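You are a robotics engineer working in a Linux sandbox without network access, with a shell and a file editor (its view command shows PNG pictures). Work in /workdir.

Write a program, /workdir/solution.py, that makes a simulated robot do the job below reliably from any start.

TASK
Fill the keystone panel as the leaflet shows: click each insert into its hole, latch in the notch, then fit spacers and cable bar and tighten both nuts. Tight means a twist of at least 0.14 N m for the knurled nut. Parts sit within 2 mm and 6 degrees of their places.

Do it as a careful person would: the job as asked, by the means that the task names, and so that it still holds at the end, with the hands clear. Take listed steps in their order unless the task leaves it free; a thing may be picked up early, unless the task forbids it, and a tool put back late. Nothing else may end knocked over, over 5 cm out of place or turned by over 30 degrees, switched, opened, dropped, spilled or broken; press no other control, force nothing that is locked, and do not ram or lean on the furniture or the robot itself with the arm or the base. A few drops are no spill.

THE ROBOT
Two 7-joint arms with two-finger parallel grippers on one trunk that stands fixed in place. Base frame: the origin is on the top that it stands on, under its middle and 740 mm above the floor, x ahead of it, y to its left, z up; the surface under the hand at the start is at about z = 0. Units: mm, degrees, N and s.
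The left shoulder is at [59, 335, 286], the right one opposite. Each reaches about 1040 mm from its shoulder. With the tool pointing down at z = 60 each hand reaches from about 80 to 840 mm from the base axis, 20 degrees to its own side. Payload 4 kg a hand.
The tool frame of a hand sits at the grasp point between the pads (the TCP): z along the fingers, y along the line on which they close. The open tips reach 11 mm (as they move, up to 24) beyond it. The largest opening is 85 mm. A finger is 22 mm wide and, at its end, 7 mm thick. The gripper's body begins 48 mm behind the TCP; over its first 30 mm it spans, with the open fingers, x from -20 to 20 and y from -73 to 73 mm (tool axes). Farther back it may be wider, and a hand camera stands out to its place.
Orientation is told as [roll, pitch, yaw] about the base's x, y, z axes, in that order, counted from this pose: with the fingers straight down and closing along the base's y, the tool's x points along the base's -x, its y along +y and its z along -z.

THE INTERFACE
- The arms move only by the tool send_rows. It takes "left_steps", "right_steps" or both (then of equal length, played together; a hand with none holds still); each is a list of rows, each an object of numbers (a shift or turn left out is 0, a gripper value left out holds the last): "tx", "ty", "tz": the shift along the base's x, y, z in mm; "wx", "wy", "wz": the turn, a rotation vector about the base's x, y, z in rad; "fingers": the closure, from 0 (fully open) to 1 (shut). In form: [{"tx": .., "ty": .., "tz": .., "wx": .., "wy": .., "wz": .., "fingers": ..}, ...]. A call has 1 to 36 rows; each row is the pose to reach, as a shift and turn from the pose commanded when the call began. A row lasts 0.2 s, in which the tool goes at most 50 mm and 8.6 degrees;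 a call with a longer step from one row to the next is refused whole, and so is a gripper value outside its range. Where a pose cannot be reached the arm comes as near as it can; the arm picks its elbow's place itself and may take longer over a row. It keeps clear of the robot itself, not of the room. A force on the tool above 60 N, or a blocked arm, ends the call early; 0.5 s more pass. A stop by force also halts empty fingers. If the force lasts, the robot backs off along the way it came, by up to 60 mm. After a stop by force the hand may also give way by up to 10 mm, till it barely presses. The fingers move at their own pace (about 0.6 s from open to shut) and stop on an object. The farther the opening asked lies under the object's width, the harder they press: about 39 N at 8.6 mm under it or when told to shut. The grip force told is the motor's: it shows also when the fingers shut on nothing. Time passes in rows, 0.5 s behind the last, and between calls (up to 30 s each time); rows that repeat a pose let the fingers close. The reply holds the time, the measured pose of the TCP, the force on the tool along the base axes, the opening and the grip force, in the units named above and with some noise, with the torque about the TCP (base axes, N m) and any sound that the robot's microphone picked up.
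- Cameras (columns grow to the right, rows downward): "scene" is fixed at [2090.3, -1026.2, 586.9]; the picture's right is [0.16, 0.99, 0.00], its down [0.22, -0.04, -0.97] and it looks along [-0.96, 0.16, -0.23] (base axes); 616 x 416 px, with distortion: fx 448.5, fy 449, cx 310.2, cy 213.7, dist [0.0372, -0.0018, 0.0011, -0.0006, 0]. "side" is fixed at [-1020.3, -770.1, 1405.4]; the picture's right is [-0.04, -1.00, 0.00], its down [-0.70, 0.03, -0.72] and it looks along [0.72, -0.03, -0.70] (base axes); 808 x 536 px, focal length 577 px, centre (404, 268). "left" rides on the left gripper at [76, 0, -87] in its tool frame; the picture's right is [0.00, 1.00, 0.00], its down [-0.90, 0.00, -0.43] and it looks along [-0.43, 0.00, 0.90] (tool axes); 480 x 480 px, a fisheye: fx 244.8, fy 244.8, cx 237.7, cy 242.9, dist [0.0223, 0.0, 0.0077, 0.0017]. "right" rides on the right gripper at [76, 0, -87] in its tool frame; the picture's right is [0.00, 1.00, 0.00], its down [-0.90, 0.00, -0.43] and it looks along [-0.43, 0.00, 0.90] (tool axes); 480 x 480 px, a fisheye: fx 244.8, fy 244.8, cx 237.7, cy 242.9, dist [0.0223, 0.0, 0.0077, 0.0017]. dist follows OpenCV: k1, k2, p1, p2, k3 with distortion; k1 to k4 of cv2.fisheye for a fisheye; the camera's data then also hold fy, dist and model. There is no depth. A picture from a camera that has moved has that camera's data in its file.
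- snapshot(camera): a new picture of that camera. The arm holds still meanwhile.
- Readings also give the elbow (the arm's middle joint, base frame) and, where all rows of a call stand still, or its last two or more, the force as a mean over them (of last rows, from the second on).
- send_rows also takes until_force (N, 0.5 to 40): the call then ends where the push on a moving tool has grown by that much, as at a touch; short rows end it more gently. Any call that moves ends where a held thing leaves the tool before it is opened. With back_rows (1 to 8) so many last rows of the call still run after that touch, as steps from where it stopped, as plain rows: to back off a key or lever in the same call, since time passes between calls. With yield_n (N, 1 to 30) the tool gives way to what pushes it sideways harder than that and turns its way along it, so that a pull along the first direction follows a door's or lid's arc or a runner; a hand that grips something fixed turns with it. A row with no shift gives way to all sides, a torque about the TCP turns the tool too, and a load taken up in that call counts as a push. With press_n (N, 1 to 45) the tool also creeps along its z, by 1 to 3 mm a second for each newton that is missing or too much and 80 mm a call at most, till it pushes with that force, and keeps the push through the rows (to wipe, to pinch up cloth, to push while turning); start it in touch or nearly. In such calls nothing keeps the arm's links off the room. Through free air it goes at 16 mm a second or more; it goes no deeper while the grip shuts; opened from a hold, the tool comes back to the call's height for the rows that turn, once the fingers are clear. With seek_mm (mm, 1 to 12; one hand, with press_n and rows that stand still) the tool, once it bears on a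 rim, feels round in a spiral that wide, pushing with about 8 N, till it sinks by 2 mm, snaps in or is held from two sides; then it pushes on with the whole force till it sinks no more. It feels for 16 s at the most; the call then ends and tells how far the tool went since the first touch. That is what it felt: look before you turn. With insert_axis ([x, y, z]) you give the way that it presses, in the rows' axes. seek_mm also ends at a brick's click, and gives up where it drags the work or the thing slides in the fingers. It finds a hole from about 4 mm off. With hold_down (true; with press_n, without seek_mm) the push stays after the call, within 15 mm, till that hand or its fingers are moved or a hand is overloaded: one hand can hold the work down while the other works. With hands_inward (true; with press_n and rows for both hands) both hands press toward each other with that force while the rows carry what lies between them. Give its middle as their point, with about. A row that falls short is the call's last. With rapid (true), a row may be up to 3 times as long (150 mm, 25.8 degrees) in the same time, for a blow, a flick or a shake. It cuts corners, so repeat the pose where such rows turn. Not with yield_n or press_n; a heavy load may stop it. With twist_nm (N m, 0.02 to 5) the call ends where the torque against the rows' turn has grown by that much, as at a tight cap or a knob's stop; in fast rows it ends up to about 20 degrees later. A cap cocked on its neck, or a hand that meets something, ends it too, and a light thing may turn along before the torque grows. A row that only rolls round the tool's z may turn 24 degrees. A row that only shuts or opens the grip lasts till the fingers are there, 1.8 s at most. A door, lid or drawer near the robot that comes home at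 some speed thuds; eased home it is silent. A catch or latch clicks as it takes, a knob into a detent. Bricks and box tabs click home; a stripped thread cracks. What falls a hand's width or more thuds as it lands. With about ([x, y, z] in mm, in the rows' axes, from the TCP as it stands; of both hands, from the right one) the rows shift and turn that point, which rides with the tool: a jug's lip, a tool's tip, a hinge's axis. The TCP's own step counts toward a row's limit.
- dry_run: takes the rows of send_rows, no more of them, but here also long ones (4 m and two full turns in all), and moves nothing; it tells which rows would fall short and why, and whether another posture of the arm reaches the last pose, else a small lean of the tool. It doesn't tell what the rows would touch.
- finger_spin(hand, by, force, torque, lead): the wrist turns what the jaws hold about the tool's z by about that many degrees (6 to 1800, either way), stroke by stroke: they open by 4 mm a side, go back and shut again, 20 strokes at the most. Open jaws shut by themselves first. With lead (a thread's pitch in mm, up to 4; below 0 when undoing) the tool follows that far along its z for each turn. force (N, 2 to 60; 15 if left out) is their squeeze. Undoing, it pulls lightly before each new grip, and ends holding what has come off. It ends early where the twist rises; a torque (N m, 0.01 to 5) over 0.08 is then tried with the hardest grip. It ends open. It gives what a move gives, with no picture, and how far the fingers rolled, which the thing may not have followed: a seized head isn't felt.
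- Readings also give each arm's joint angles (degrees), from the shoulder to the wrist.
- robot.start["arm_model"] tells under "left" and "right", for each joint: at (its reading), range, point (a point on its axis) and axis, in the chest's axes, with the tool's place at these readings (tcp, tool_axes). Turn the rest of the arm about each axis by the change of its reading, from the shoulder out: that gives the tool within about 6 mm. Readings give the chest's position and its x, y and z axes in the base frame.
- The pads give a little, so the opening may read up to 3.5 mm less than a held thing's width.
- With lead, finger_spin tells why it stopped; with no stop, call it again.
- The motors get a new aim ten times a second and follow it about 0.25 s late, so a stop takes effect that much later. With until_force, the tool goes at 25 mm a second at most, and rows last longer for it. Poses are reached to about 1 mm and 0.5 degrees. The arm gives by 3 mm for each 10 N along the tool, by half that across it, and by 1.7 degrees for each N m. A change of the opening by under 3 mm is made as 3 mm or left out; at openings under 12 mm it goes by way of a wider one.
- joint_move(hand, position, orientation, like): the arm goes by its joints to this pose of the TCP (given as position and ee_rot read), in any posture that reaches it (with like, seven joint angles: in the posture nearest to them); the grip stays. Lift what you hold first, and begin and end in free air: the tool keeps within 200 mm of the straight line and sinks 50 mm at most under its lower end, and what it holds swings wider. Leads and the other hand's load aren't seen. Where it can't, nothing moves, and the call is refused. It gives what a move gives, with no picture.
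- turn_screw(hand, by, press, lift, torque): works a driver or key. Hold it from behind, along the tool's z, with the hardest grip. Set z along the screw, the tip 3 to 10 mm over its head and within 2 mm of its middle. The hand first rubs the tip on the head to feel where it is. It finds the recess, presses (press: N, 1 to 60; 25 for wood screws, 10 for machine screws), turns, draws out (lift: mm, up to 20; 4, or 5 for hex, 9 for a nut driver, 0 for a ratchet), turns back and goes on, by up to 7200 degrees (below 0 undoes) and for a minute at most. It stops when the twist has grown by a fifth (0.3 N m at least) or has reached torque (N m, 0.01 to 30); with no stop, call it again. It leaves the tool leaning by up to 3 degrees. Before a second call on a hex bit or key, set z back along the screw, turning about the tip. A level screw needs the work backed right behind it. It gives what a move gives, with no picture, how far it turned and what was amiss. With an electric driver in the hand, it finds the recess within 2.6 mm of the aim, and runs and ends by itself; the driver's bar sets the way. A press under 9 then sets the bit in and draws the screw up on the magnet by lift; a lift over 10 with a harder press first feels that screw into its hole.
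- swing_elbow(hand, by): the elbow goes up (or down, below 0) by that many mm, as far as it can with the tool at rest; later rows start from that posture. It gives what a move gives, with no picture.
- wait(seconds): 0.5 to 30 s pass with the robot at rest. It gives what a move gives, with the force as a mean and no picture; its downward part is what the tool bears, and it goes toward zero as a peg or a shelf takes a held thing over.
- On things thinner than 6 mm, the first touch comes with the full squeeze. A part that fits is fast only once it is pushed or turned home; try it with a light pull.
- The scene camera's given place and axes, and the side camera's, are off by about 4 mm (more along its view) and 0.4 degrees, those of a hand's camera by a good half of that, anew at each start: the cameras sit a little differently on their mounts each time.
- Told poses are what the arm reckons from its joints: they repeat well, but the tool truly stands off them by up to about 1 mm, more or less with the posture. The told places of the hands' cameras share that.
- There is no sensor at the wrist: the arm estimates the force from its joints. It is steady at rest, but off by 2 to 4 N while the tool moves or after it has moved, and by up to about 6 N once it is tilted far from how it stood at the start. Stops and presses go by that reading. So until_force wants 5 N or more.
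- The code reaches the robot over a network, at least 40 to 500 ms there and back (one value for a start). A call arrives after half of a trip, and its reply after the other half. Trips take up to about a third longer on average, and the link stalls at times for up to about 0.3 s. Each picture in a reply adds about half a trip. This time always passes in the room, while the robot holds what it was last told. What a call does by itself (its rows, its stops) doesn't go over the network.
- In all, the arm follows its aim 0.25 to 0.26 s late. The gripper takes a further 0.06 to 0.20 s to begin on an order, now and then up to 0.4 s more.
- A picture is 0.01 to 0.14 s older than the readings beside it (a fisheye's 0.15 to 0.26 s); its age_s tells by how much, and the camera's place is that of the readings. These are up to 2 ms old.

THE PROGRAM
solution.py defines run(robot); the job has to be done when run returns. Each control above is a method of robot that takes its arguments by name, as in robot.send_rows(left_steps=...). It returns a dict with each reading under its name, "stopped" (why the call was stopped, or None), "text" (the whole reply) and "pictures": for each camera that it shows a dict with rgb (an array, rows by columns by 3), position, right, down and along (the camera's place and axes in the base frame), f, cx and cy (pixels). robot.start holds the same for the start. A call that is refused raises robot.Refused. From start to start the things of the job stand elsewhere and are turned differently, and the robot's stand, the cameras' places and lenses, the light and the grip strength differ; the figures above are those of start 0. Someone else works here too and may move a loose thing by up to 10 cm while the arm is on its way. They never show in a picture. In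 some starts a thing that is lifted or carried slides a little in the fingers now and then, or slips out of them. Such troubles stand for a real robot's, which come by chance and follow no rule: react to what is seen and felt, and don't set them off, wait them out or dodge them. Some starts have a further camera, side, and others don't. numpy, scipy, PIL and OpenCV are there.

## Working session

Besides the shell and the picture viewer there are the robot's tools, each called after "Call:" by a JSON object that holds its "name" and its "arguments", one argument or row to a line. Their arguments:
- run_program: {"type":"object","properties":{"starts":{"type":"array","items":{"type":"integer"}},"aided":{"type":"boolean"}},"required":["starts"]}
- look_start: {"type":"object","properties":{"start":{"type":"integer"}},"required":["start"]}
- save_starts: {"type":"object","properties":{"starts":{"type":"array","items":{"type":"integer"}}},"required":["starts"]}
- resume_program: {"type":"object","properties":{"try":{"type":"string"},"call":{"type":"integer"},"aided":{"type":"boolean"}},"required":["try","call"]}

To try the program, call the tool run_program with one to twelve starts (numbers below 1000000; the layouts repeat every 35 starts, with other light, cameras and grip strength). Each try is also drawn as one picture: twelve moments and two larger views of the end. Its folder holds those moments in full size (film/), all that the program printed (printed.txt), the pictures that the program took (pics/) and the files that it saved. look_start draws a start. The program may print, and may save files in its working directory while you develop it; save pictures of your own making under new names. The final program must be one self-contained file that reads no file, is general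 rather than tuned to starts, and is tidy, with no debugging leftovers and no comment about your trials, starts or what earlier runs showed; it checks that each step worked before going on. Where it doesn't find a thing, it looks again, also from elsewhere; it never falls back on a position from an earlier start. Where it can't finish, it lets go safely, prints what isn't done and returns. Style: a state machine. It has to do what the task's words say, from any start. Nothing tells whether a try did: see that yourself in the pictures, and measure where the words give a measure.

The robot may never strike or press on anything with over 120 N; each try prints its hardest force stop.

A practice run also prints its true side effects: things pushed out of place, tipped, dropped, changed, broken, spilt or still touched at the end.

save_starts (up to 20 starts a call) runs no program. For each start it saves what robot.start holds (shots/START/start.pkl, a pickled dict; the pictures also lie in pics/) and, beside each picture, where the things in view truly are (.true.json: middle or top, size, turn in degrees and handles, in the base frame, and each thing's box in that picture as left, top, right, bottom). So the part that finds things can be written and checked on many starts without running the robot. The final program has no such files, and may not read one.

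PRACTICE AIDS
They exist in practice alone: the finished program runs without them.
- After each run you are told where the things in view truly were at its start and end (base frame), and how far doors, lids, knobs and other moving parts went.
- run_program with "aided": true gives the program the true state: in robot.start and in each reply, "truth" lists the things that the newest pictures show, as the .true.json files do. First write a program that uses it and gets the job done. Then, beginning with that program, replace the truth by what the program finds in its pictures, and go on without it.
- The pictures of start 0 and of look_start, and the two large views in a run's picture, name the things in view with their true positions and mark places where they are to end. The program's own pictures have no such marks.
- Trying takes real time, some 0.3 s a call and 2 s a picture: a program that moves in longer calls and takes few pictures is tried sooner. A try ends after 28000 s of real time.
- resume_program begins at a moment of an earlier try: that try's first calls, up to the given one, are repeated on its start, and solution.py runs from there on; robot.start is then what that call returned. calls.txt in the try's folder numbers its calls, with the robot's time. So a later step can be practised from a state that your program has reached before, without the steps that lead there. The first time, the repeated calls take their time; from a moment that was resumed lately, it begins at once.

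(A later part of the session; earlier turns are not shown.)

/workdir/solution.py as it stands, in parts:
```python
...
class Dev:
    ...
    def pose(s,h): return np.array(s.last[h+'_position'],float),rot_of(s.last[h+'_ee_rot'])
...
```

Call:
{"name": "run_program", "arguments": {
  "starts": [0],
  "aided": true
}}

```text
start 0: the program ran to its end; ended at 50 s after 22 calls; force stops 0; side effects: none; picture: runs/012_start0/film.png
truly, at the start (base frame, mm): bar spacer middle [295.0, -22.0, 34.0], turned 97.0 degrees; bar spacer middle [521.0, -56.0, 34.0], turned -178.0 degrees; cable bar middle [370.0, 36.0, 26.0], turned 0.0 degrees; panel jack middle [542.0, 37.0, 23.0], turned -103.0 degrees; panel jack middle [178.0, -194.0, 9.0], turned -28.0 degrees; panel jack middle [230.0, -26.0, 31.0], turned 12.0 degrees; coax coupler middle [398.0, -26.0, 31.0], turned -5.0 degrees; panel jack middle [55.0, -123.0, 9.0], turned -136.0 degrees; panel jack middle [606.0, -100.0, 23.0], turned -150.0 degrees; panel jack middle [173.0, 0.0, 23.0], turned 107.0 degrees; blanking insert middle [310.0, -153.0, 9.0], turned -54.0 degrees; knurled nut middle [491.0, -186.0, 8.0], turned 101.0 degrees; knurled nut middle [527.0, -25.0, 22.0], turned 179.0 degrees; keystone panel leaflet middle [357.0, 178.0, 133.0], turned -1.0 degrees; keystone panel middle [370.0, -100.0, 41.0], turned 0.0 degrees; panel work board middle [370.0, -38.0, 14.0], turned 0.0 degrees
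truly, at the end (base frame, mm): bar spacer middle [295.0, -22.0, 34.0], turned 97.0 degrees; bar spacer middle [521.0, -56.0, 34.0], turned -178.0 degrees; cable bar middle [370.0, 36.0, 26.0], turned 0.0 degrees; panel jack middle [542.0, 37.0, 23.0], turned -103.0 degrees; panel jack middle [178.0, -194.0, 9.0], turned -28.0 degrees; panel jack middle [230.0, -26.0, 31.0], turned 12.0 degrees; coax coupler middle [398.0, -26.0, 31.0], turned -5.0 degrees; panel jack middle [55.0, -123.0, 9.0], turned -136.0 degrees; panel jack middle [606.0, -100.0, 23.0], turned -150.0 degrees; panel jack middle [173.0, 0.0, 23.0], turned 107.0 degrees; blanking insert middle [310.0, -153.0, 9.0], turned -54.0 degrees; knurled nut middle [491.0, -186.0, 8.0], turned 101.0 degrees; knurled nut middle [527.0, -25.0, 22.0], turned 179.0 degrees; keystone panel leaflet middle [357.0, 178.0, 133.0], turned -1.0 degrees; keystone panel middle [370.0, -100.0, 41.0], turned 0.0 degrees; panel work board middle [370.0, -38.0, 14.0], turned 0.0 degrees
 'tilt': 0, 'foot_top_z': [14.0, 68.0]}, {'name': 'panel work board', 'centre': [370.0, -38.0, 14.0], 'size': [580.0, 200.0, 28.0], 'yaw': 0.0, 'tilt': 0, 'foot_top_z': [0.0, 28.0]}]}
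[450, -200, 200] -90 0 t 5.4 err [-0.3  0.1 -0.3] 0.2 [-3.4, 23.6, -30.0, 101.6, 13.7, 58.4, 58.1] [224.9, -346.0, 672.9] [-0.7, 0.1, 1.0] None
[450, -200, 200] -180 0 t 8.5 err [-0.1 -0.2  0.2] 0.2 [11.5, 20.8, -8.8, 102.2, 3.5, 57.1, -21.7] [207.0, -306.1, 679.0] [-2.3, 1.7, -0.6] None
[450, -200, 120] -180 -55 t 10.8 err [0.  0.4 0.4] 0.3 [8.0, 66.8, -8.8, 53.6, -5.0, 113.6, -15.0] [443.0, -281.0, 453.1] [1.3, 1.0, 0.2] None
[450, -200, 120] -180 35 t 14.5 err [-0.5  0.3  0.2] 0.3 [67.7, 27.9, 49.1, 142.5, 20.9, -14.9, -49.7] [143.1, -147.1, 655.1] [0.2, -0.6, 1.4] None
[450, -200, 200] -270 0 t 17.8 err [ 0.1  0.3 -0.7] 0.2 [51.5, 24.6, 46.2, 103.7, -20.1, 60.2, -87.9] [177.0, -194.0, 667.2] [1.0, -1.3, -0.8] None
[450, -200, 120] -270 35 t 19.8 err [ 0.3  0.1 -0.1] 0.3 [68.3, 50.8, 51.4, 95.8, -6.2, 63.6, -110.9] [189.1, -26.9, 548.1] [0.0, 0.9, 0.6] None
[450, -200, 120] -270 -45 t 22.7 err [0.5 0.6 0.3] 0.4 [-5.0, 37.8, 11.1, 115.6, -60.5, 61.6, -27.9] [317.1, -358.0, 617.9] [2.5, -0.5, 2.0] None
[450, -200, 200] -270 0 t 24.8 err [ 0.3  0.2 -0.2] 0.3 [48.6, 23.8, 42.4, 103.4, -18.6, 60.0, -89.4] [180.0, -204.0, 668.9] [0.2, 1.0, 0.7] None
[450, -200, 200] -180 0 t 27.9 err [ 0.1  0.3 -0.1] 0.2 [32.7, 20.9, 19.4, 102.8, -7.9, 57.8, -10.1] [190.9, -253.0, 677.9] [-0.1, 1.2, 0.5] None
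[450, -200, 200] -90 0 t 31.0 err [ 0.1  0.  -0.1] 0.3 [18.3, 20.4, 0.1, 102.5, 0.1, 57.1, 72.0] [200.9, -289.0, 679.8] [-1.7, 0.7, 0.6] None
[450, -200, 120] -90 55 t 33.3 err [0.1 0.3 0.1] 0.2 [-40.9, 50.3, -34.4, 113.3, -39.8, 45.3, 138.0] [298.9, -544.9, 557.1] [3.9, -1.0, 1.3] None
[450, -200, 120] -90 -45 t 37.5 err [-0.1 -0.5 -0.3] 0.1 [51.3, 48.1, 16.3, 90.2, 23.2, 73.9, 40.1] [260.9, -88.0, 564.8] [-1.9, 3.4, 1.4] None
[450, -200, 200] -90 0 t 39.6 err [-0.6  0.6 -0.7] 0.4 [21.5, 20.3, 4.0, 102.8, -1.5, 56.8, 73.5] [198.0, -281.1, 679.9] [-0.7, 0.5, 0.6] None
[450, -200, 200] -180 0 t 43.4 err [-0.4 -0.2 -0.5] 0.2 [36.2, 21.2, 24.3, 103.0, -10.1, 58.1, -8.0] [188.0, -242.9, 677.1] [1.5, 1.3, 0.1] None
[450, -200, 200] -90 0 t 46.5 err [-0.1  0.1  0.2] 0.2 [21.7, 20.3, 4.5, 102.6, -1.8, 57.1, 73.7] [198.0, -281.0, 679.9] [0.5, -0.7, -1.5] None
[480, -255, 281] 0 0 t 49.7 err [-0.1  0.3  0.3] 0.4 [1.9, 18.1, -10.9, 89.9, 3.4, 72.3, 167.0] [190.0, -331.2, 686.0] [0.0, 0.9, -0.9] None
```

```bash
cd /workdir; head -8 runs/012_start0/printed.txt | sed "s/'truth'.*//" | cut -c1-1200
```

```text
{'stopped': None, 'text': 'every row is in reach', 'every row is in reach': '', 
{'stopped': None, 'text': 'right hand would fall short: row 3 (row 3: joint 4, 7 at its end (1 is at the shoulder); short by 136.0 mm and 0.0 degrees; no clear posture reaches the last pose from here)', 'right hand would fall short': 'row 3 (row 3: joint 4, 7 at its end (1 is at the shoulder); short by 136.0 mm and 0.0 degrees; no clear posture reaches the last pose from here)', 
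{'stopped': None, 'text': 'right hand would fall short: row 3 (row 3: joint 4 at its end (1 is at the shoulder); short by 76.0 mm and 0.0 degrees; no clear posture reaches the last pose from here; it does with the tool turned by [-30.0, 0.0, 0.0] degrees about the base axes)', 'right hand would fall short': 'row 3 (row 3: joint 4 at its end (1 is at the shoulder); short by 76.0 mm and 0.0 degrees; no clear posture reaches the last pose from here; it does with the tool turned by [-30.0, 0.0, 0.0] degrees about the base axes)', 
{'stopped': None, 'text': 'right hand would fall short: row 2 (row 2: joint 6, 7 at its end (1 is at the shoulder); short by 7.0 mm and 20.0 degrees; another posture of the arm reaches the last pose)', 'right hand would fall short': 'row 2 (row 2: joint 6, 7 at its end (1 is at the shoulder); short by 7.0 mm and 20.0 degrees; another posture of the arm reaches the last pose)', 
{'stopped': None, 'text': 'every row is in reach', 'every row is in reach': '', 
{'stopped': None, 'text': 'every row is in reach', 'every row is in reach': '', 
[450, -200, 200] -90 0 t 5.4 err [-0.3  0.1 -0.3] 0.2 [-3.4, 23.6, -30.0, 101.6, 13.7, 58.4, 58.1] [224.9, -346.0, 672.9] [-0.7, 0.1, 1.0] None
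[450, -200, 200] -180 0 t 8.5 err [-0.1 -0.2  0.2] 0.2 [11.5, 20.8, -8.8, 102.2, 3.5, 57.1, -21.7] [207.0, -306.1, 679.0] [-2.3, 1.7, -0.6] None
```

```bash
mkdir -p /workdir/src; cd /workdir
cat > src/00_geometry.py <<'EOF'
"""Fills the keystone panel: eight inserts, two spacers, the cable bar and two knurled nuts.

Units are mm, degrees and N. The panel frame has its origin on the table under the middle of the row
of holes, x along the row from hole 1 to hole 8 and y away from the notches. A hand's stance is
(x, y, z, yaw, tilt): its fingers always close horizontally, and a positive tilt turns its camera upward.
"""
import itertools
from dataclasses import dataclass, field, replace

import cv2
import numpy as np
from scipy.spatial.transform import Rotation


# ---------------------------------------------------------------- geometry

UP = np.array([0.0, 0.0, 1.0])


def wrap(angle):
    return (angle + 180.0) % 360.0 - 180.0


def unit(vectors):
    vectors = np.asarray(vectors, float)
    return vectors / np.maximum(np.linalg.norm(vectors, axis=-1, keepdims=True), 1e-9)


def dot(a, b):
    return np.sum(a * b, axis=-1)


def angle_between(a, b):
    return np.degrees(np.arccos(np.clip(dot(unit(a), unit(b)), -1, 1)))


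def heading(vectors):
    return np.degrees(np.arctan2(vectors[..., 1], vectors[..., 0]))


def turn(x=0.0, y=0.0, z=0.0):
    """The rotation about x, then y, then z."""
    return Rotation.from_euler("xyz", [x, y, z], degrees=True).as_matrix()


def grid(*axes):
    """All combinations of the given values, one to a row."""
    return np.stack(np.meshgrid(*axes, indexing="ij"), -1).reshape(-1, len(axes)).astype(float)


class Pose:
    """A rigid placement: the columns of R are its axes and p is its origin."""

    def __init__(self, R=np.eye(3), p=(0, 0, 0)):
        self.R, self.p = np.asarray(R, float), np.asarray(p, float)

    def __call__(self, points):
        return np.asarray(points, float) @ self.R.T + self.p

    def __matmul__(self, other):
        return Pose(self.R @ other.R, self(other.p))

    @property
    def inverse(self):
        return Pose(self.R.T, -self.R.T @ self.p)

    @property
    def yaw(self):
        return heading(self.R[:, 0])

    def nudged(self, step):
        """Shifted by step[:3] and turned about its origin by step[3:], both in the outer axes."""
        return Pose(Rotation.from_rotvec(np.radians(step[3:])).as_matrix() @ self.R, self.p + step[:3])

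    def angle_to(self, other):
        return np.degrees(Rotation.from_matrix(self.R @ other.R.T).magnitude())


class Box:
    """A box given by its spans along the axes of a frame."""

    def __init__(self, xs, ys, zs, frame=Pose()):
        low, high = np.sort([xs, ys, zs]).T
        self.pose, self.half = frame @ Pose(p=(low + high) / 2), (high - low) / 2

    def placed(self, frame):
        return Box(*zip(-self.half, self.half), frame @ self.pose)

    def corners(self):
        return self.pose(grid((-1, 1), (-1, 1), (-1, 1)) * self.half)

    def skin(self, spacing):
        """Points all over the surface."""
        points = grid(*[np.linspace(-1, 1, int(np.ceil(2 * h / spacing)) + 1) for h in self.half])
        return self.pose(points[np.abs(points).max(1) == 1] * self.half)


class Room:
    """Boxes that the hand has to keep clear of."""

    def __init__(self, boxes):
        self.axes = np.array([box.pose.R for box in boxes], np.float32)
        self.middle = np.array([box.pose.p for box in boxes], np.float32)
        self.half = np.array([box.half for box in boxes], np.float32)
        self.span = np.einsum("kij,kj->ki", np.abs(self.axes), self.half)

    def distance(self, points, limit=30.0):
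        """Each point's distance from the nearest box up to the limit, negative inside of one."""
        points = np.asarray(points, np.float32)
        flat = points.reshape(-1, 3)
        result = np.full(len(flat), limit, np.float32)
        low, high = self.middle - self.span - limit, self.middle + self.span + limit
        for k in np.flatnonzero((low < flat.max(0)).all(1) & (high > flat.min(0)).all(1)):
            near = np.flatnonzero(flat[:, 2] < high[k, 2])
            x, y, z = np.abs(self.axes[k].T @ (flat[near] - self.middle[k]).T) - self.half[k][:, None]
            outside = np.sqrt(np.maximum(x, 0) ** 2 + np.maximum(y, 0) ** 2 + np.maximum(z, 0) ** 2)
            result[near] = np.minimum(result[near], outside + np.minimum(np.maximum(np.maximum(x, y), z), 0))
        return result.reshape(points.shape[:-1])
EOF
cat > src/10_fixture.py <<'EOF'


# ---------------------------------------------------------------- the work board and what stands round it

BOARD_TOP = 14.0
BOARD_XS, BOARD_YS = (-290, 290), (-38, 162)
PLATE_TOP, FRAME_TOP, STUD_TOP = 16.0, 24.0, 68.0
HOLE_XS = 24.0 * (np.arange(8) - 3.5)
STUD_XS = (-112.0, 112.0)
BAR_REST = (0.0, 136.0, 23.0)

ROBOT_BOXES = [Box((-55, 72), (-55, 55), (0, 110)), Box((-35, 35), (-35, 35), (0, 1500)),
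               Box((10, 110), (-380, -280), (0, 340)), Box((10, 110), (280, 380), (0, 340))]
TABLE = Box((-2000, 2000), (-2000, 2000), (-100, 0))
LEAFLET = Box((-265, 235), (0, 300), (0, 300), Pose(turn(x=-27), (0, 168, 0)))
HOLDER = [Box((-82, 82), (22.8 * side, 29 * side), (0, 24)) for side in (-1, 1)] \
    + [Box((127.5 * side, 134 * side), (-16, 16), (0, 24)) for side in (-1, 1)] \
    + [Box((65.5 * side, 74.5 * side), (116, 156), (0, 23)) for side in (-1, 1)]
PANEL = [Box((-127, 127), (-22, 22), (0, PLATE_TOP)), Box((-100, 100), (-19, 15.2), (0, FRAME_TOP))] \
    + [Box((x - 2.5, x + 2.5), (-2.5, 2.5), (0, STUD_TOP)) for x in STUD_XS]
PEGS = [Box((x - 3, x + 3), (-13, -7), (0, 29)) for x in (190, 245)]
BOARD = Box(BOARD_XS, BOARD_YS, (0, BOARD_TOP))


def fixed_boxes(panel):
    """Everything that stays where it is, in the base frame."""
    return [TABLE] + ROBOT_BOXES + [box.placed(panel) for box in [BOARD, LEAFLET] + HOLDER + PANEL + PEGS]


def ground_height(panel, points):
    """The height of the board or the table under the points."""
    x, y, _ = np.moveaxis(panel.inverse(points), -1, 0)
    return BOARD_TOP * ((BOARD_XS[0] < x) & (x < BOARD_XS[1]) & (BOARD_YS[0] < y) & (y < BOARD_YS[1]))
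EOF
cat > src/20_camera.py <<'EOF'


# ---------------------------------------------------------------- pictures

PITCH = np.radians(25.5)
CAMERA_MOUNT = Pose([[0, -np.cos(PITCH), -np.sin(PITCH)], [1, 0, 0], [0, -np.sin(PITCH), np.cos(PITCH)]],
                    (75.7, 0, -87.1))


def told_camera(picture):
    axes = np.column_stack([picture["right"], picture["down"], picture["along"]])
    return Pose(Rotation.from_matrix(axes).as_matrix(), picture["position"])


class View:
    """A picture from a hand's fisheye camera, with the pose of the tool that it was taken from."""

    def __init__(self, picture, tool, mount, gap):
        self.rgb, self.tool, self.gap = np.ascontiguousarray(picture["rgb"]), tool, gap
        self.camera = tool @ mount
        self.focal = np.array([picture["f"], picture.get("fy", picture["f"])])
        self.centre = np.array([picture["cx"], picture["cy"]])
        self.bend = np.r_[np.asarray(picture["dist"], float)[::-1], 1.0]

    def project(self, points):
        q = (points - self.camera.p) @ self.camera.R
        off_axis = np.hypot(q[..., 0], q[..., 1])
        angle = np.arctan2(off_axis, q[..., 2])
        scale = angle * np.polyval(self.bend, angle * angle) / np.maximum(off_axis, 1e-9)
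        return self.centre + self.focal * q[..., :2] * scale[..., None]
EOF
cat > src/40_arm.py <<'EOF'


# ---------------------------------------------------------------- the arms

FINGERS_DOWN = np.diag([-1.0, 1.0, -1.0])
OPEN_GAP, TIP = 85.0, 24.2
UPPER_ARM, FOREARM, HAND_LENGTH = 421.0, 314.0, 309.0
SHOULDERS = {"right": np.array([59.0, -335.0, 286.0]), "left": np.array([59.0, 335.0, 286.0])}
HAND_BODY = [Box((-20, 20), (-75, 75), (-100, -48)), Box((-38, 38), (-38, 38), (-260, -90)),
             Box((-48, 48), (-48, 48), (-355, -260)), Box((-60, -35), (-25, 25), (-125, -80)),
             Box((62, 101), (-17, 17), (-122, -84)), Box((30, 86), (-47, 47), (-168, -140))]
HAND_BODY_SKIN = np.vstack([box.skin(max(13, box.half.min() * 0.7)) for box in HAND_BODY])


class Trouble(Exception):
    """A step did not go as planned."""


def tool_axes(stances):
    yaw, tilt = np.radians(stances[..., 3]), np.radians(stances[..., 4])
    ahead = np.stack([-np.cos(yaw), -np.sin(yaw), 0 * yaw], -1)
    across = np.stack([-np.sin(yaw), np.cos(yaw), 0 * yaw], -1)
    cos, sin = np.cos(tilt)[..., None], np.sin(tilt)[..., None]
    return np.stack([cos * ahead + sin * UP, across, sin * ahead - cos * UP], -1)


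def tool_pose(stance):
    return Pose(tool_axes(stance), stance[:3])


def raised(stance, by):
    return stance + np.array([0, 0, by, 0, 0])


def tip_length(gap):
    return np.interp(gap, (21, 34, 60, 85), (TIP, 23.2, 19.0, 11.3))


class Hand:
    """Points on a hand with a given opening and load, each with the margin that it needs."""

    def __init__(self, gap, load=()):
        inner, tip = gap / 2, max(tip_length(gap), tip_length(gap - 16))
        groups = [(HAND_BODY_SKIN, 10.0)] + [(box.skin(6), 0.0) for box in load]
        for side in (-1, 1):
            def finger(width, depth, zs):
                return Box((-width, width), (side * inner, side * (inner + depth)), zs)
            groups += [(finger(11, 7, (tip - 9, tip)).skin(4), 0.0),
                       (finger(11, 13.5, (tip - 34, tip - 9)).skin(6), 0.5),
                       (finger(16, 26, (tip - 52, tip - 32)).skin(9), 3.0),
                       (finger(20, min(45, 75 - inner), (-48, tip - 52)).skin(14), 6.0)]
        self.points = np.vstack([points for points, _ in groups])
        self.margins = np.concatenate([np.full(len(points), margin) for points, margin in groups])

    def clearance(self, room, stances):
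        """How far the hand stays from the room at each stance, beyond its margins."""
        stances = np.atleast_2d(stances)
        points = self.points @ tool_axes(stances).transpose(0, 2, 1) + stances[:, None, :3]
        return (room.distance(points) - self.margins).min(1)


def wrist_of(side, stances):
    """The wrist's place, counted from the shoulder."""
    return stances[..., :3] - HAND_LENGTH * tool_axes(stances)[..., 2] - SHOULDERS[side]


def winding(side, stances):
    """How far the hand is turned from having its camera on the side away from the shoulder."""
    return wrap(stances[..., 3] - heading(wrist_of(side, stances)) - 180)


def strain(side, stances):
    """How awkward the stances are with the elbow up: 0 when easy, infinite when out of reach."""
    wrist, axes = wrist_of(side, stances), tool_axes(stances)
    length, bearing = np.linalg.norm(wrist, axis=-1), np.radians(heading(wrist))
    slope = np.arcsin(wrist[..., 2] / length) - np.arccos(
        np.clip((FOREARM ** 2 + length ** 2 - UPPER_ARM ** 2) / (2 * FOREARM * length), -1, 1))
    forearm = np.stack([np.cos(slope) * np.cos(bearing), np.cos(slope) * np.sin(bearing), np.sin(slope)], -1)
    bend, hinge = angle_between(forearm, axes[..., 2]), np.cross(forearm, axes[..., 2])
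    forearm_roll = angle_between(hinge, np.stack([-np.sin(bearing), np.cos(bearing), 0 * bearing], -1))
    hand_roll = np.maximum(angle_between(hinge, -axes[..., 1]), np.abs(winding(side, stances)))
    total = 0.0
    for value, easy, limit in ((length, 640, 718), (-length, -340, -268), (bend, 90, 113), (-bend, -30, -8),
                               (forearm_roll, 60, 125), (hand_roll, 125, 168),
                               (-np.hypot(wrist[..., 0], wrist[..., 1]), -260, -150)):
        total = total + np.where(value > limit, np.inf, np.maximum((value - easy) / (limit - easy), 0) ** 2)
    return total


def subdivided(stances, shift, angle):
    """The way through the stances in steps of at most that shift and angle, without its start."""
    steps = []
    for a, b in zip(stances, stances[1:]):
        size = max(np.linalg.norm((b - a)[:3]) / shift, np.linalg.norm((b - a)[3:]) / angle)
        if size > 1e-6:
            steps.extend(np.linspace(a, b, int(np.ceil(size)) + 1)[1:])
    return np.array(steps or [stances[-1]])


class Arm:
    """One arm with its gripper and camera."""

    def __init__(self, robot, side):
        self.robot, self.side, self.reply = robot, side, robot.start
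        self.mount, self.calibrated, self.load = CAMERA_MOUNT, False, []
        self.camera_offset = told_camera(robot.start["pictures"][side]).p - self.tool(CAMERA_MOUNT.p)

    def reading(self, name):
        return np.asarray(self.reply[f"{self.side}_{name}"], float)

    @property
    def tool(self):
        return Pose(turn(*self.reading("ee_rot")) @ FINGERS_DOWN, self.reading("position"))

    @property
    def gap(self):
        return float(self.reading("finger_gap"))

    @property
    def stance(self):
        tool = self.tool
        return np.r_[tool.p, heading(tool.R[:, 1]) - 90, np.degrees(np.arctan2(tool.R[2, 0], -tool.R[2, 2]))]

    @property
    def wound(self):
        """The present winding; the joints tell on which side of half a turn it lies."""
        joints = self.reading("joint angles")
        rolled = (joints[4] + joints[6]) * (1 if self.side == "right" else -1)
        return rolled + wrap(winding(self.side, self.stance) - rolled)

    def look(self):
        picture = self.robot.snapshot(camera=self.side)["pictures"][self.side]
        tool = told_camera(picture) @ CAMERA_MOUNT.inverse
        return View(picture, Pose(tool.R, tool.p - self.camera_offset), self.mount, self.gap)

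    def rows(self, stances):
        tool = self.tool
        turns = Rotation.from_matrix(tool_axes(stances) @ tool.R.T).as_rotvec()
        return [dict(zip(("tx", "ty", "tz", "wx", "wy", "wz"), map(float, row)))
                for row in np.hstack([stances[:, :3] - tool.p, turns])]

    def send(self, rows, **options):
        """Plays the rows and tells why they were stopped, if they were."""
        self.reply = self.robot.send_rows(**{f"{self.side}_steps": rows}, **options)
        return self.reply["stopped"]

    def set_gap(self, gap):
        self.send([{"fingers": float(np.clip(1 - gap / OPEN_GAP, 0, 1))}])

    def reaches(self, way):
        """Asks the robot whether the arm can follow the way from where it is."""
        way = subdivided([self.stance + [0, 0, 0, 360 * np.round((way[0][3] - self.stance[3]) / 360), 0], *way],
                         120, 20)
        way = way[np.unique(np.linspace(len(way) - 1, 0, 36).round().astype(int))]
        try:
            return "short" not in self.robot.dry_run(**{f"{self.side}_steps": self.rows(way)})["text"]
        except self.robot.Refused:
            return False

    def ways(self, start, wound, goal, hand, room):
        """Yields clear ways between two stances, the lowest first. The wrist never winds past its stop."""
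        wrists = wrist_of(self.side, start), wrist_of(self.side, goal)
        bearings, radii = [heading(w) for w in wrists], [np.hypot(*w[:2]) for w in wrists]
        goal = goal.copy()
        goal[3] = start[3] + winding(self.side, goal) - wound + bearings[1] - bearings[0]
        share = np.linspace(0, 1, 7)
        straight = start + share[:, None] * (goal - start)
        swung, bearing = straight.copy(), np.radians(np.interp(share, (0, 1), bearings))
        swung[:, :2] += np.interp(share, (0, 1), radii)[:, None] * np.c_[np.cos(bearing), np.sin(bearing)] \
            - wrist_of(self.side, straight)[:, :2]
        needed = min(8.0, hand.clearance(room, [start, goal]).min() - 0.5)
        for height, middle in itertools.product((0, 100, 125, 150, 190, 250, 340, 420), (straight, swung)):
            middle = middle.copy()
            middle[:, 2] = np.maximum(middle[:, 2], height)
            way = subdivided([start, *middle, goal], 15, 6)
            lengths = np.linalg.norm(wrist_of(self.side, way), axis=1)
            crossing = way[way[:, 2] >= height - 1e-6]
            if lengths.min() > 262 and lengths.max() < 722 and hand.clearance(room, way).min() > needed \
                    and hand.clearance(room, crossing).min() > (8 if height else needed):
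                yield way

    def way_to(self, goal, room):
        """A clear way to the stance that the arm can follow, or None."""
        ways = self.ways(self.stance, self.wound, goal, Hand(self.gap, self.load), room)
        return next((way for way in itertools.islice(ways, 3) if self.reaches(way)), None)

    def follow(self, way):
        """Goes along a way through free air and comes to rest at its end."""
        start = self.stance
        start[3] += 360 * np.round((way[0][3] - start[3]) / 360)
        points = np.vstack([start, way])
        steps = np.diff(points, axis=0)
        effort = np.r_[0, np.cumsum(np.maximum(np.linalg.norm(steps[:, :3], axis=1) / (28 if self.load else 40),
                                               np.linalg.norm(steps[:, 3:], axis=1) / 7.5) + 1e-9)]
        marks = np.r_[np.linspace(0, effort[-1], int(np.ceil(effort[-1])) + 1)[1:], effort[-1]]
        stances = np.column_stack([np.interp(marks, effort, column) for column in points.T])
        for part in np.array_split(stances, int(np.ceil(len(stances) / 22))):
            if self.send(self.rows(part)):
                raise Trouble(f"the {self.side} arm was stopped: {self.reply['stopped']}")
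        if np.linalg.norm(self.tool.p - way[-1][:3]) > 5 or self.tool.angle_to(tool_pose(way[-1])) > 3:
            raise Trouble(f"the {self.side} arm fell short of its aim")

    def go(self, goal, room):
        way = self.way_to(goal, room)
        if way is None:
            raise Trouble(f"the {self.side} arm has no clear way")
        self.follow(way)

    def look_at(self, target, room, distance, direction=UP, slack=1.0):
        """Takes a picture of the target from about that distance and direction, or gives None."""
        yaw, tilt, up, aside, far = grid(np.arange(0, 360, 15), (-25, -12, 0, 15, 30, 45), (-2, -16, -30),
                                         (-28, -14, 0, 14, 28), distance * np.array([0.85, 1, 1.2, 1.5, 2])).T
        stances = np.column_stack([np.zeros((len(yaw), 3)), yaw, tilt])
        axes = tool_axes(stances)
        sight = unit(np.column_stack([np.tan(np.radians(aside)), np.tan(np.radians(up)), np.ones(len(up))]))
        sight = np.einsum("nij,nj->ni", axes, sight @ self.mount.R.T)
        eyes = target - sight * far[:, None]
        stances[:, :3] = eyes - axes @ self.mount.p
        cost = strain(self.side, stances) + (angle_between(-sight, direction) / (14 * slack)) ** 2 \
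            + 4 * np.abs(np.log(far / distance)) + (np.hypot(up, aside) / 50) ** 2 \
            + np.abs(winding(self.side, stances) - self.wound) / 70 + np.abs(tilt - self.stance[4]) / 70
        hand, asked = Hand(self.gap, self.load), 0
        for k in np.argsort(cost)[:min(600, np.isfinite(cost).sum())]:
            line = target - sight[k] * np.arange(30, far[k], 4.0)[:, None]
            if room.distance(line).min() < 3 or hand.clearance(room, stances[k])[0] < 10:
                continue
            way = self.way_to(stances[k], room)
            if way is not None:
                self.follow(way)
                return self.look()
            asked += 1
            if asked > 8:
                break
        return None
EOF
cat > dev/collect.py <<'EOF'


import pickle, time
def run(robot):
    arms={s:Arm(robot,s) for s in ('right','left')}
    out=[]
    truth={}
    def note(tag,v,**kw):
        if v is None: print('NO VIEW',tag);return
        out.append(dict(tag=tag,rgb=cv2.imencode('.png',v.rgb)[1],R=v.tool.R,p=v.tool.p,gap=v.gap,focal=v.focal,centre=v.centre,bend=v.bend,**kw))
    things=robot.start['truth'];things=things['things'] if isinstance(things,dict) else things
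    pn=[t for t in things if t['name']=='keystone panel'][0]
    panel=Pose(turn(z=pn['yaw']),[*pn['centre'][:2],0])
    loose=[t for t in things if t['name'] in('panel jack','coax coupler','blanking insert','knurled nut','bar spacer')]
    bar=Box((-122,122),(128,144),(23,29),panel)
    def boxes(ts): return [Box((-16,16),(-16,16),(0,t['foot_top_z'][1]),Pose(p=[*t['centre'][:2],0])) for t in ts]
    for a in arms.values(): a.follow(np.array([np.r_[a.stance[:2],400,a.stance[3:]]]))
    high=Room(ROBOT_BOXES+[Box((-2000,2000),(-2000,2000),(0,290))])
    R,L=arms['right'],arms['left']
    L.go(np.array([330,520,400,0.,0]),high)
    note('high',R.look())
    R.go(np.array([400,-200,400,-90.,0]),high);note('high',R.look())
    blind=Room(fixed_boxes(panel)+[Box((-400,400),(-150,170),(0,70),panel)])
    def d(az,off): return panel.R@turn(z=az)@np.array([np.sin(np.radians(off)),0,np.cos(np.radians(off))])
    t0=time.process_time()
    note('panel',R.look_at(panel([0,0,24]),blind,220))
    for x,y in ((-280,-40),(-140,-40),(0,-40),(140,-40),(280,-40),(280,100),(140,100),(0,100),(-140,100),(-280,100)):
        note('survey',R.look_at(panel([x,y,14]),blind,230,slack=.6))
    room=Room(fixed_boxes(panel)+[bar]+boxes(loose))
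    for i,t in enumerate(sorted(loose,key=lambda t:panel.inverse(t['centre'])[0])):
        c=np.array(t['centre']);o=Room(fixed_boxes(panel)+[bar]+boxes([u for u in loose if u is not t])+[Box((-8,8),(-8,8),(0,t['foot_top_z'][1]-5),Pose(p=[*c[:2],0]))])
        for az,off in ((0,25),(180,25),(-90,40),(90,25)):
            note('part',R.look_at(c,o,125,d(az,off)),centre_true=c,name=t['name'])
    for x,yaw in ((-60,-180),(0,-180),(60,-180),(60,-90),(-60,-90),(-40,-10),(50,-10)):
        s=np.r_[panel([x,0,100]),panel.yaw+yaw,0]
        s[:3]-=tool_axes(s)[:,0]*30
        w=R.way_to(s,room) if np.isfinite(strain('right',s)) else None
        if w is not None: R.follow(w);note('cal',R.look())
    print('cpu',time.process_time()-t0,len(out))
    pickle.dump(dict(views=out,things=things),open('data.pkl','wb'))
EOF
cat src/00* src/10* src/20* src/40* dev/collect.py > solution.py; python3 - <<'EOF'
import pickle,time,numpy as np
exec(open('/workdir/solution.py').read())
for s in ([450,-200,200,-90,0],[450,-200,120,-180,-55],[450,-200,120,-180,35],[450,-200,120,-90,55],[450,-200,120,-270,-45],[815,-100,40,0,-20],[815,-100,40,-180,20],[400,-100,60,0,0],[560,-100,60,0,0],[286,-100,60,0,0]):
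    print(s,strain('right',np.array(s,float)),winding('right',np.array(s,float)))
p=Pose(np.eye(3),[470,-100,0]);r=Room(fixed_boxes(p));h=Hand(30);print(len(h.points))
t=time.time();print(h.clearance(r,np.array([[470,-100,70,0,0.]]*1)),time.time()-t)
t=time.time();h.clearance(r,np.array([[470,-100,70,0,0.]]*40));print(time.time()-t)
import json
for s in range(35):
    n=set()
    for c in ('right','left','scene','side'):
        try: t=json.load(open(f'/workdir/shots/{s}/pics/000_{c}.true.json'))['things'];n.add(len(t))
        except FileNotFoundError: pass
    print(s,n,end='; ')
EOF
```

```text
[450, -200, 200, -90, 0] 0.0 70.9518170152536
[450, -200, 120, -180, -55] inf -11.837219600250933
[450, -200, 120, -180, 35] inf -32.2738434735752
[450, -200, 120, -90, 55] 0.5440647010531567 106.80914796480351
[450, -200, 120, -270, -45] 0.0 -77.94583962682219
[815, -100, 40, 0, -20] 1.127407957959773 160.13202400854004
[815, -100, 40, -180, 20] 0.45988004506813757 -19.867975991459957
[400, -100, 60, 0, 0] 0.2256768762678033 145.42734794874673
[560, -100, 60, 0, 0] 0.48255693258404386 154.87051670707916
[286, -100, 60, 0, 0] 0.12571613127369308 134.0079644340114
1206
[20.] 0.0003819465637207031
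0.006186962127685547
0 {16}; 1 {16}; 2 {16}; 3 {16}; 4 {16}; 5 {16}; 6 {16}; 7 {16}; 8 {16}; 9 {16}; 10 {16}; 11 {16}; 12 {16}; 13 {16}; 14 {15}; 15 {16}; 16 {16}; 17 {16}; 18 {16}; 19 {16}; 20 {16}; 21 {16}; 22 {16}; 23 {16}; 24 {16}; 25 {16}; 26 {16}; 27 {16}; 28 {16}; 29 {16}; 30 {16}; 31 {16}; 32 {16}; 33 {16}; 34 {16}; 
```

```bash
cd /workdir; ls src; wc -l solution.py; tail -3 solution.py
```

```text
00_geometry.py
10_fixture.py
20_camera.py
40_arm.py
455 solution.py
        if w is not None: R.follow(w);note('cal',R.look())
    print('cpu',time.process_time()-t0,len(out))
    pickle.dump(dict(views=out,things=things),open('data.pkl','wb'))
```

Call:
{"name": "run_program", "arguments": {
  "starts": [35,42,49],
  "aided": true
}}

```text
start 35: the program crashed; ended at 3 s after 5 calls; force stops 0; side effects: none; picture: runs/013_start35/film.png
truly, at the start (base frame, mm): bar spacer middle [295.0, -22.0, 34.0], turned 97.0 degrees; bar spacer middle [521.0, -56.0, 34.0], turned -178.0 degrees; cable bar middle [370.0, 36.0, 26.0], turned 0.0 degrees; panel jack middle [542.0, 37.0, 23.0], turned -103.0 degrees; panel jack middle [178.0, -194.0, 9.0], turned -28.0 degrees; panel jack middle [230.0, -26.0, 31.0], turned 12.0 degrees; coax coupler middle [398.0, -26.0, 31.0], turned -5.0 degrees; panel jack middle [55.0, -123.0, 9.0], turned -136.0 degrees; panel jack middle [606.0, -100.0, 23.0], turned -150.0 degrees; panel jack middle [173.0, 0.0, 23.0], turned 107.0 degrees; blanking insert middle [310.0, -153.0, 9.0], turned -54.0 degrees; knurled nut middle [491.0, -186.0, 8.0], turned 101.0 degrees; knurled nut middle [527.0, -25.0, 22.0], turned 179.0 degrees; keystone panel leaflet middle [357.0, 178.0, 133.0], turned -1.0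 degrees; keystone panel middle [370.0, -100.0, 41.0], turned 0.0 degrees; panel work board middle [370.0, -38.0, 14.0], turned 0.0 degrees
truly, at the end (base frame, mm): bar spacer middle [295.0, -22.0, 34.0], turned 97.0 degrees; bar spacer middle [521.0, -56.0, 34.0], turned -178.0 degrees; cable bar middle [370.0, 36.0, 26.0], turned 0.0 degrees; panel jack middle [542.0, 37.0, 23.0], turned -103.0 degrees; panel jack middle [178.0, -194.0, 9.0], turned -28.0 degrees; panel jack middle [230.0, -26.0, 31.0], turned 12.0 degrees; coax coupler middle [398.0, -26.0, 31.0], turned -5.0 degrees; panel jack middle [55.0, -123.0, 9.0], turned -136.0 degrees; panel jack middle [606.0, -100.0, 23.0], turned -150.0 degrees; panel jack middle [173.0, 0.0, 23.0], turned 107.0 degrees; blanking insert middle [310.0, -153.0, 9.0], turned -54.0 degrees; knurled nut middle [491.0, -186.0, 8.0], turned 101.0 degrees; knurled nut middle [527.0, -25.0, 22.0], turned 179.0 degrees; keystone panel leaflet middle [357.0, 178.0, 133.0], turned -1.0 degrees; keystone panel middle [370.0, -100.0, 41.0], turned 0.0 degrees; panel work board middle [370.0, -38.0, 14.0], turned 0.0 degrees
Traceback (most recent call last):
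  File "solution.py", line 435, in run
    L.go(np.array([330,520,400,0.,0]),high)
    ~~~~^^^^^^^^^^^^^^^^^^^^^^^^^^^^^^^^^^^
  File "solution.py", line 387, in go
    raise Trouble(f"the {self.side} arm has no clear way")
<run_path>.Trouble: the left arm has no clear way

start 42: the program crashed; ended at 4 s after 5 calls; force stops 0; side effects: none; picture: runs/013_start42/film.png
truly, at the start (base frame, mm): bar spacer middle [449.0, -10.0, 34.0], turned -110.0 degrees; bar spacer middle [719.0, -13.0, 20.0], turned 96.0 degrees; cable bar middle [370.0, 36.0, 26.0], turned 0.0 degrees; panel jack middle [213.0, -162.0, 9.0], turned 135.0 degrees; panel jack middle [124.0, 47.0, 23.0], turned 130.0 degrees; panel jack middle [230.0, -26.0, 31.0], turned 12.0 degrees; coax coupler middle [398.0, -26.0, 31.0], turned -5.0 degrees; panel jack middle [438.0, -173.0, 9.0], turned -28.0 degrees; panel jack middle [197.0, 24.0, 23.0], turned -169.0 degrees; panel jack middle [484.0, -16.0, 23.0], turned 0.0 degrees; blanking insert middle [63.0, -12.0, 11.0], turned 150.0 degrees; knurled nut middle [714.0, -75.0, 8.0], turned -70.0 degrees; knurled nut middle [641.0, 5.0, 22.0], turned -153.0 degrees; keystone panel leaflet middle [370.0, 170.0, 133.0], turned 0.0 degrees; keystone panel middle [370.0, -100.0, 41.0], turned 0.0 degrees; panel work board middle [370.0, -38.0, 14.0], turned 0.0 degrees
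truly, at the end (base frame, mm): bar spacer middle [449.0, -10.0, 34.0], turned -110.0 degrees; bar spacer middle [719.0, -13.0, 20.0], turned 96.0 degrees; cable bar middle [370.0, 36.0, 26.0], turned 0.0 degrees; panel jack middle [213.0, -162.0, 9.0], turned 135.0 degrees; panel jack middle [124.0, 47.0, 23.0], turned 130.0 degrees; panel jack middle [230.0, -26.0, 31.0], turned 12.0 degrees; coax coupler middle [398.0, -26.0, 31.0], turned -5.0 degrees; panel jack middle [438.0, -173.0, 9.0], turned -28.0 degrees; panel jack middle [197.0, 24.0, 23.0], turned -169.0 degrees; panel jack middle [484.0, -16.0, 23.0], turned 0.0 degrees; blanking insert middle [63.0, -12.0, 11.0], turned 150.0 degrees; knurled nut middle [714.0, -75.0, 8.0], turned -70.0 degrees; knurled nut middle [641.0, 5.0, 22.0], turned -153.0 degrees; keystone panel leaflet middle [370.0, 170.0, 133.0], turned 0.0 degrees; keystone panel middle [370.0, -100.0, 41.0], turned 0.0 degrees; panel work board middle [370.0, -38.0, 14.0], turned 0.0 degrees
Traceback (most recent call last):
  File "solution.py", line 435, in run
    L.go(np.array([330,520,400,0.,0]),high)
    ~~~~^^^^^^^^^^^^^^^^^^^^^^^^^^^^^^^^^^^
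  File "solution.py", line 387, in go
    raise Trouble(f"the {self.side} arm has no clear way")
<run_path>.Trouble: the left arm has no clear way

start 49: the program crashed; ended at 3 s after 2 calls; force stops 0; side effects: none; picture: runs/013_start49/film.png
truly, at the start (base frame, mm): bar spacer middle [261.0, -466.0, 20.0], turned 107.0 degrees; bar spacer middle [395.0, -517.0, 34.0], turned 134.0 degrees; cable bar middle [322.0, -201.0, 26.0], turned -45.0 degrees; panel jack middle [375.0, -550.0, 9.0], turned -25.0 degrees; panel jack middle [-16.0, -145.0, 9.0], turned 65.0 degrees; panel jack middle [179.0, -146.0, 31.0], turned -33.0 degrees; coax coupler middle [298.0, -265.0, 31.0], turned -50.0 degrees; panel jack middle [179.0, -45.0, 23.0], turned -104.0 degrees; panel jack middle [348.0, -510.0, 9.0], turned 165.0 degrees; panel jack middle [124.0, -279.0, 9.0], turned 120.0 degrees; blanking insert middle [216.0, -89.0, 23.0], turned -142.0 degrees; knurled nut middle [495.0, -457.0, 8.0], turned -52.0 degrees; knurled nut middle [333.0, -299.0, 22.0], turned 160.0 degrees; keystone panel leaflet middle [412.0, -79.0, 133.0], turned -44.0 degrees; keystone panel middle [226.0, -297.0, 41.0], turned -45.0 degrees; panel work board middle [270.0, -253.0, 14.0], turned -45.0 degrees
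truly, at the end (base frame, mm): bar spacer middle [261.0, -466.0, 20.0], turned 107.0 degrees; bar spacer middle [395.0, -517.0, 34.0], turned 134.0 degrees; cable bar middle [322.0, -201.0, 26.0], turned -45.0 degrees; panel jack middle [375.0, -550.0, 9.0], turned -25.0 degrees; panel jack middle [-16.0, -145.0, 9.0], turned 65.0 degrees; panel jack middle [179.0, -146.0, 31.0], turned -33.0 degrees; coax coupler middle [298.0, -265.0, 31.0], turned -50.0 degrees; panel jack middle [179.0, -45.0, 23.0], turned -104.0 degrees; panel jack middle [348.0, -510.0, 9.0], turned 165.0 degrees; panel jack middle [124.0, -279.0, 9.0], turned 120.0 degrees; blanking insert middle [216.0, -89.0, 23.0], turned -142.0 degrees; knurled nut middle [495.0, -457.0, 8.0], turned -52.0 degrees; knurled nut middle [333.0, -299.0, 22.0], turned 160.0 degrees; keystone panel leaflet middle [412.0, -79.0, 133.0], turned -44.0 degrees
Traceback (most recent call last):
  File "solution.py", line 432, in run
    for a in arms.values(): a.follow(np.array([np.r_[a.stance[:2],400,a.stance[3:]]]))
                            ~~~~~~~~^^^^^^^^^^^^^^^^^^^^^^^^^^^^^^^^^^^^^^^^^^^^^^^^^^
  File "solution.py", line 382, in follow
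    raise Trouble(f"the {self.side} arm fell short of its aim")
<run_path>.Trouble: the left arm fell short of its aim
```

```bash
cd /workdir; grep '==' summ.txt | sed "s/\[.scene[^]]*\]//" | cut -c1-60 | paste - - ; cat runs/013_start35/calls.txt | cut -c1-250; python3 - <<'EOF'
import pickle,numpy as np
exec(open('/workdir/solution.py').read())
# clearance of the start stances from the leaflet
import re,json
for s in range(35):
    st=pickle.load(open(f'/workdir/shots/{s}/start.pkl','rb'))
    t=json.load(open(f'/workdir/shots/{s}/pics/000_right.true.json'))['things']
    pn=[u for u in t if u['name']=='keystone panel'][0];panel=Pose(turn(z=pn['yaw']),[*pn['centre'][:2],0])
    r=Room([LEAFLET.placed(panel)])
    print(s,[ (round(float(Hand(85).clearance(r,np.r_[st[h+'_position'],0,0])[0])),round(np.linalg.norm(wrist_of(h,np.r_[st[h+'_position'],0,0]))),round(st[h+'_joint angles'][4]+st[h+'_joint angles'][6])) for h in('left','right')],end=';')
EOF
```

```text
== 0  [500.8, 209.5, 260.7] [474.0, -266.9, 254.5] [-0.1, 0.	== 1  [435.7, 146.3, 354.2] [382.1, -256.4, 359.7] [0.0, 0.0
== 2  [453.3, 77.9, 306.8] [480.0, -255.2, 281.0] [0.0, 0.0,	== 3  [435.0, 148.0, 319.2] [468.8, -275.0, 325.5] [0.0, 0.0
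== 4  [451.1, 88.7, 270.5] [402.4, -223.3, 277.6] [0.0, 0.0,	== 5  [454.2, 68.6, 283.4] [371.6, -270.9, 349.6] [0.0, 0.0,
== 6  [436.1, 144.7, 269.9] [459.8, -289.3, 316.5] [0.0, 0.0	== 7  [450.8, 90.8, 286.5] [477.4, -258.2, 251.7] [0.0, 0.0,
== 8  [439.3, 134.5, 342.9] [484.3, -246.4, 267.6] [0.0, 0.0	== 9  [435.5, 149.3, 310.1] [476.1, -262.3, 267.1] [-0.1, -0
== 10  [450.0, 92.2, 297.4] [498.7, -215.8, 300.4] [0.0, 0.0	== 11  [443.2, 124.7, 325.4] [486.0, -243.3, 317.6] [0.0, -0
== 12  [454.2, 70.4, 251.8] [497.4, -445.3, 253.8] [0.0, 0.0	== 13  [435.9, 147.1, 333.8] [457.9, -292.7, 327.2] [0.0, 0.
== 14  [542.8, -34.9, 284.6] [396.0, -610.2, 298.2] [0.0, 0.	== 15  [447.4, 105.0, 276.1] [409.9, -207.9, 346.6] [0.0, 0.
== 16  [441.9, 124.7, 267.0] [462.3, -286.4, 349.7] [0.1, 0.	== 17  [368.9, 74.2, 350.9] [488.1, -239.8, 317.4] [0.0, 0.0
== 18  [454.0, 71.0, 265.7] [454.7, -298.0, 288.4] [0.0, 0.0	== 19  [434.4, 150.4, 260.3] [494.1, -226.5, 300.0] [0.0, 0.
== 20  [540.5, 61.9, 348.4] [433.4, -327.4, 250.5] [-0.1, 0.	== 21  [360.9, 105.3, 347.8] [366.8, -277.9, 346.0] [0.0, 0.
== 22  [442.8, 122.1, 272.4] [473.8, -265.0, 296.3] [0.0, 0.	== 23  [446.7, 108.1, 253.3] [476.7, -261.1, 298.0] [0.0, 0.
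== 24  [541.0, -53.0, 293.6] [481.9, -591.6, 258.1] [0.0, 0.	== 25  [459.1, -13.0, 359.9] [413.0, -602.4, 349.9] [0.0, 0.
== 26  [437.8, 140.3, 314.1] [463.3, -284.6, 267.9] [-0.1, 0	== 27  [450.0, 92.6, 304.0] [449.2, -306.7, 263.2] [0.0, 0.0
== 28  [453.3, 80.0, 349.7] [499.2, -335.3, 244.4] [0.0, -0.	== 29  [444.8, 116.4, 289.7] [445.0, -312.9, 284.6] [0.0, 0.
== 30  [457.7, -44.9, 359.9] [424.4, -621.7, 261.1] [-0.1, 0	== 31  [537.4, 78.4, 335.6] [461.7, -287.8, 330.7] [0.0, -0.
== 32  [452.3, 83.3, 295.4] [434.2, -327.8, 314.5] [0.1, 0.0	== 33  [447.5, 104.9, 313.7] [484.1, -248.5, 328.8] [0.0, 0.
== 34  [540.1, 56.3, 330.9] [478.1, -361.7, 256.9] [0.0, 0.0	
1 1.2 s send_rows
2 2.4 s send_rows
3 2.5 s dry_run
4 2.5 s dry_run
5 2.6 s dry_run
0 [(1, 540, 166), (20, 504, 172)];1 [(20, 566, 155), (20, 507, 161)];2 [(20, 575, 149), (20, 525, 172)];3 [(20, 542, 155), (20, 541, 173)];4 [(20, 548, 150), (20, 470, 161)];5 [(20, 567, 148), (20, 491, 161)];6 [(1, 514, 154), (20, 527, 174)];7 [(20, 556, 150), (20, 506, 172)];8 [(20, 565, 153), (20, 523, 171)];9 [(20, 536, 154), (20, 513, 172)];10 [(20, 561, 150), (20, 559, 169)];11 [(20, 560, 153), (20, 554, 171)];12 [(20, 549, 148), (20, 530, -166)];13 [(20, 552, 155), (20, 532, 174)];Traceback (most recent call last):
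  File "<stdin>", line 8, in <module>
IndexError: list index out of range
```

```bash
cd /workdir; python3 - <<'EOF'
s=open('src/40_arm.py').read()
s=s.replace('''        turns = Rotation.from_matrix(tool_axes(stances) @ tool.R.T).as_rotvec()
        return [dict''','''        turns = Rotation.from_matrix(tool_axes(stances) @ tool.R.T).as_rotvec()
        for last, this in zip(turns, turns[1:]):
            axis = unit(this)
            this += axis * 2 * np.pi * np.round((last - this) @ axis / (2 * np.pi))
        return [dict''')
s=s.replace('''    def look_at(self''','''    def park(self, room):
        """Swings the arm out to its own side."""
        bearing = 45 if self.side == "left" else -70
        place = SHOULDERS[self.side] + turn(z=bearing) @ [400, 0, 45]
        self.go(np.r_[place, bearing + 180 + np.clip(self.wound, -120, 120), 0], room)

    def look_at(self''')
open('src/40_arm.py','w').write(s)
s=open('dev/collect.py').read()
s=s.replace("a.stance[:2],400,","a.stance[:2],max(320,a.stance[2]),").replace("(0,290)","(0,280)").replace("L.go(np.array([330,520,400,0.,0]),high)","L.park(high)").replace("[400,-200,400,-90.,0]","[400,-200,320,-90.,0]")
s=s.replace("    pn=[t","    things=things+[t for c in ('scene','left') for t in (lambda r:r['things'] if isinstance(r,dict) else r)(robot.snapshot(camera=c)['truth']) if t['name'] not in [u['name'] for u in things]]\n    pn=[t")
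open('dev/collect.py','w').write(s)
EOF
cat src/00* src/10* src/20* src/40* dev/collect.py > solution.py
```

```text
(no output)
```

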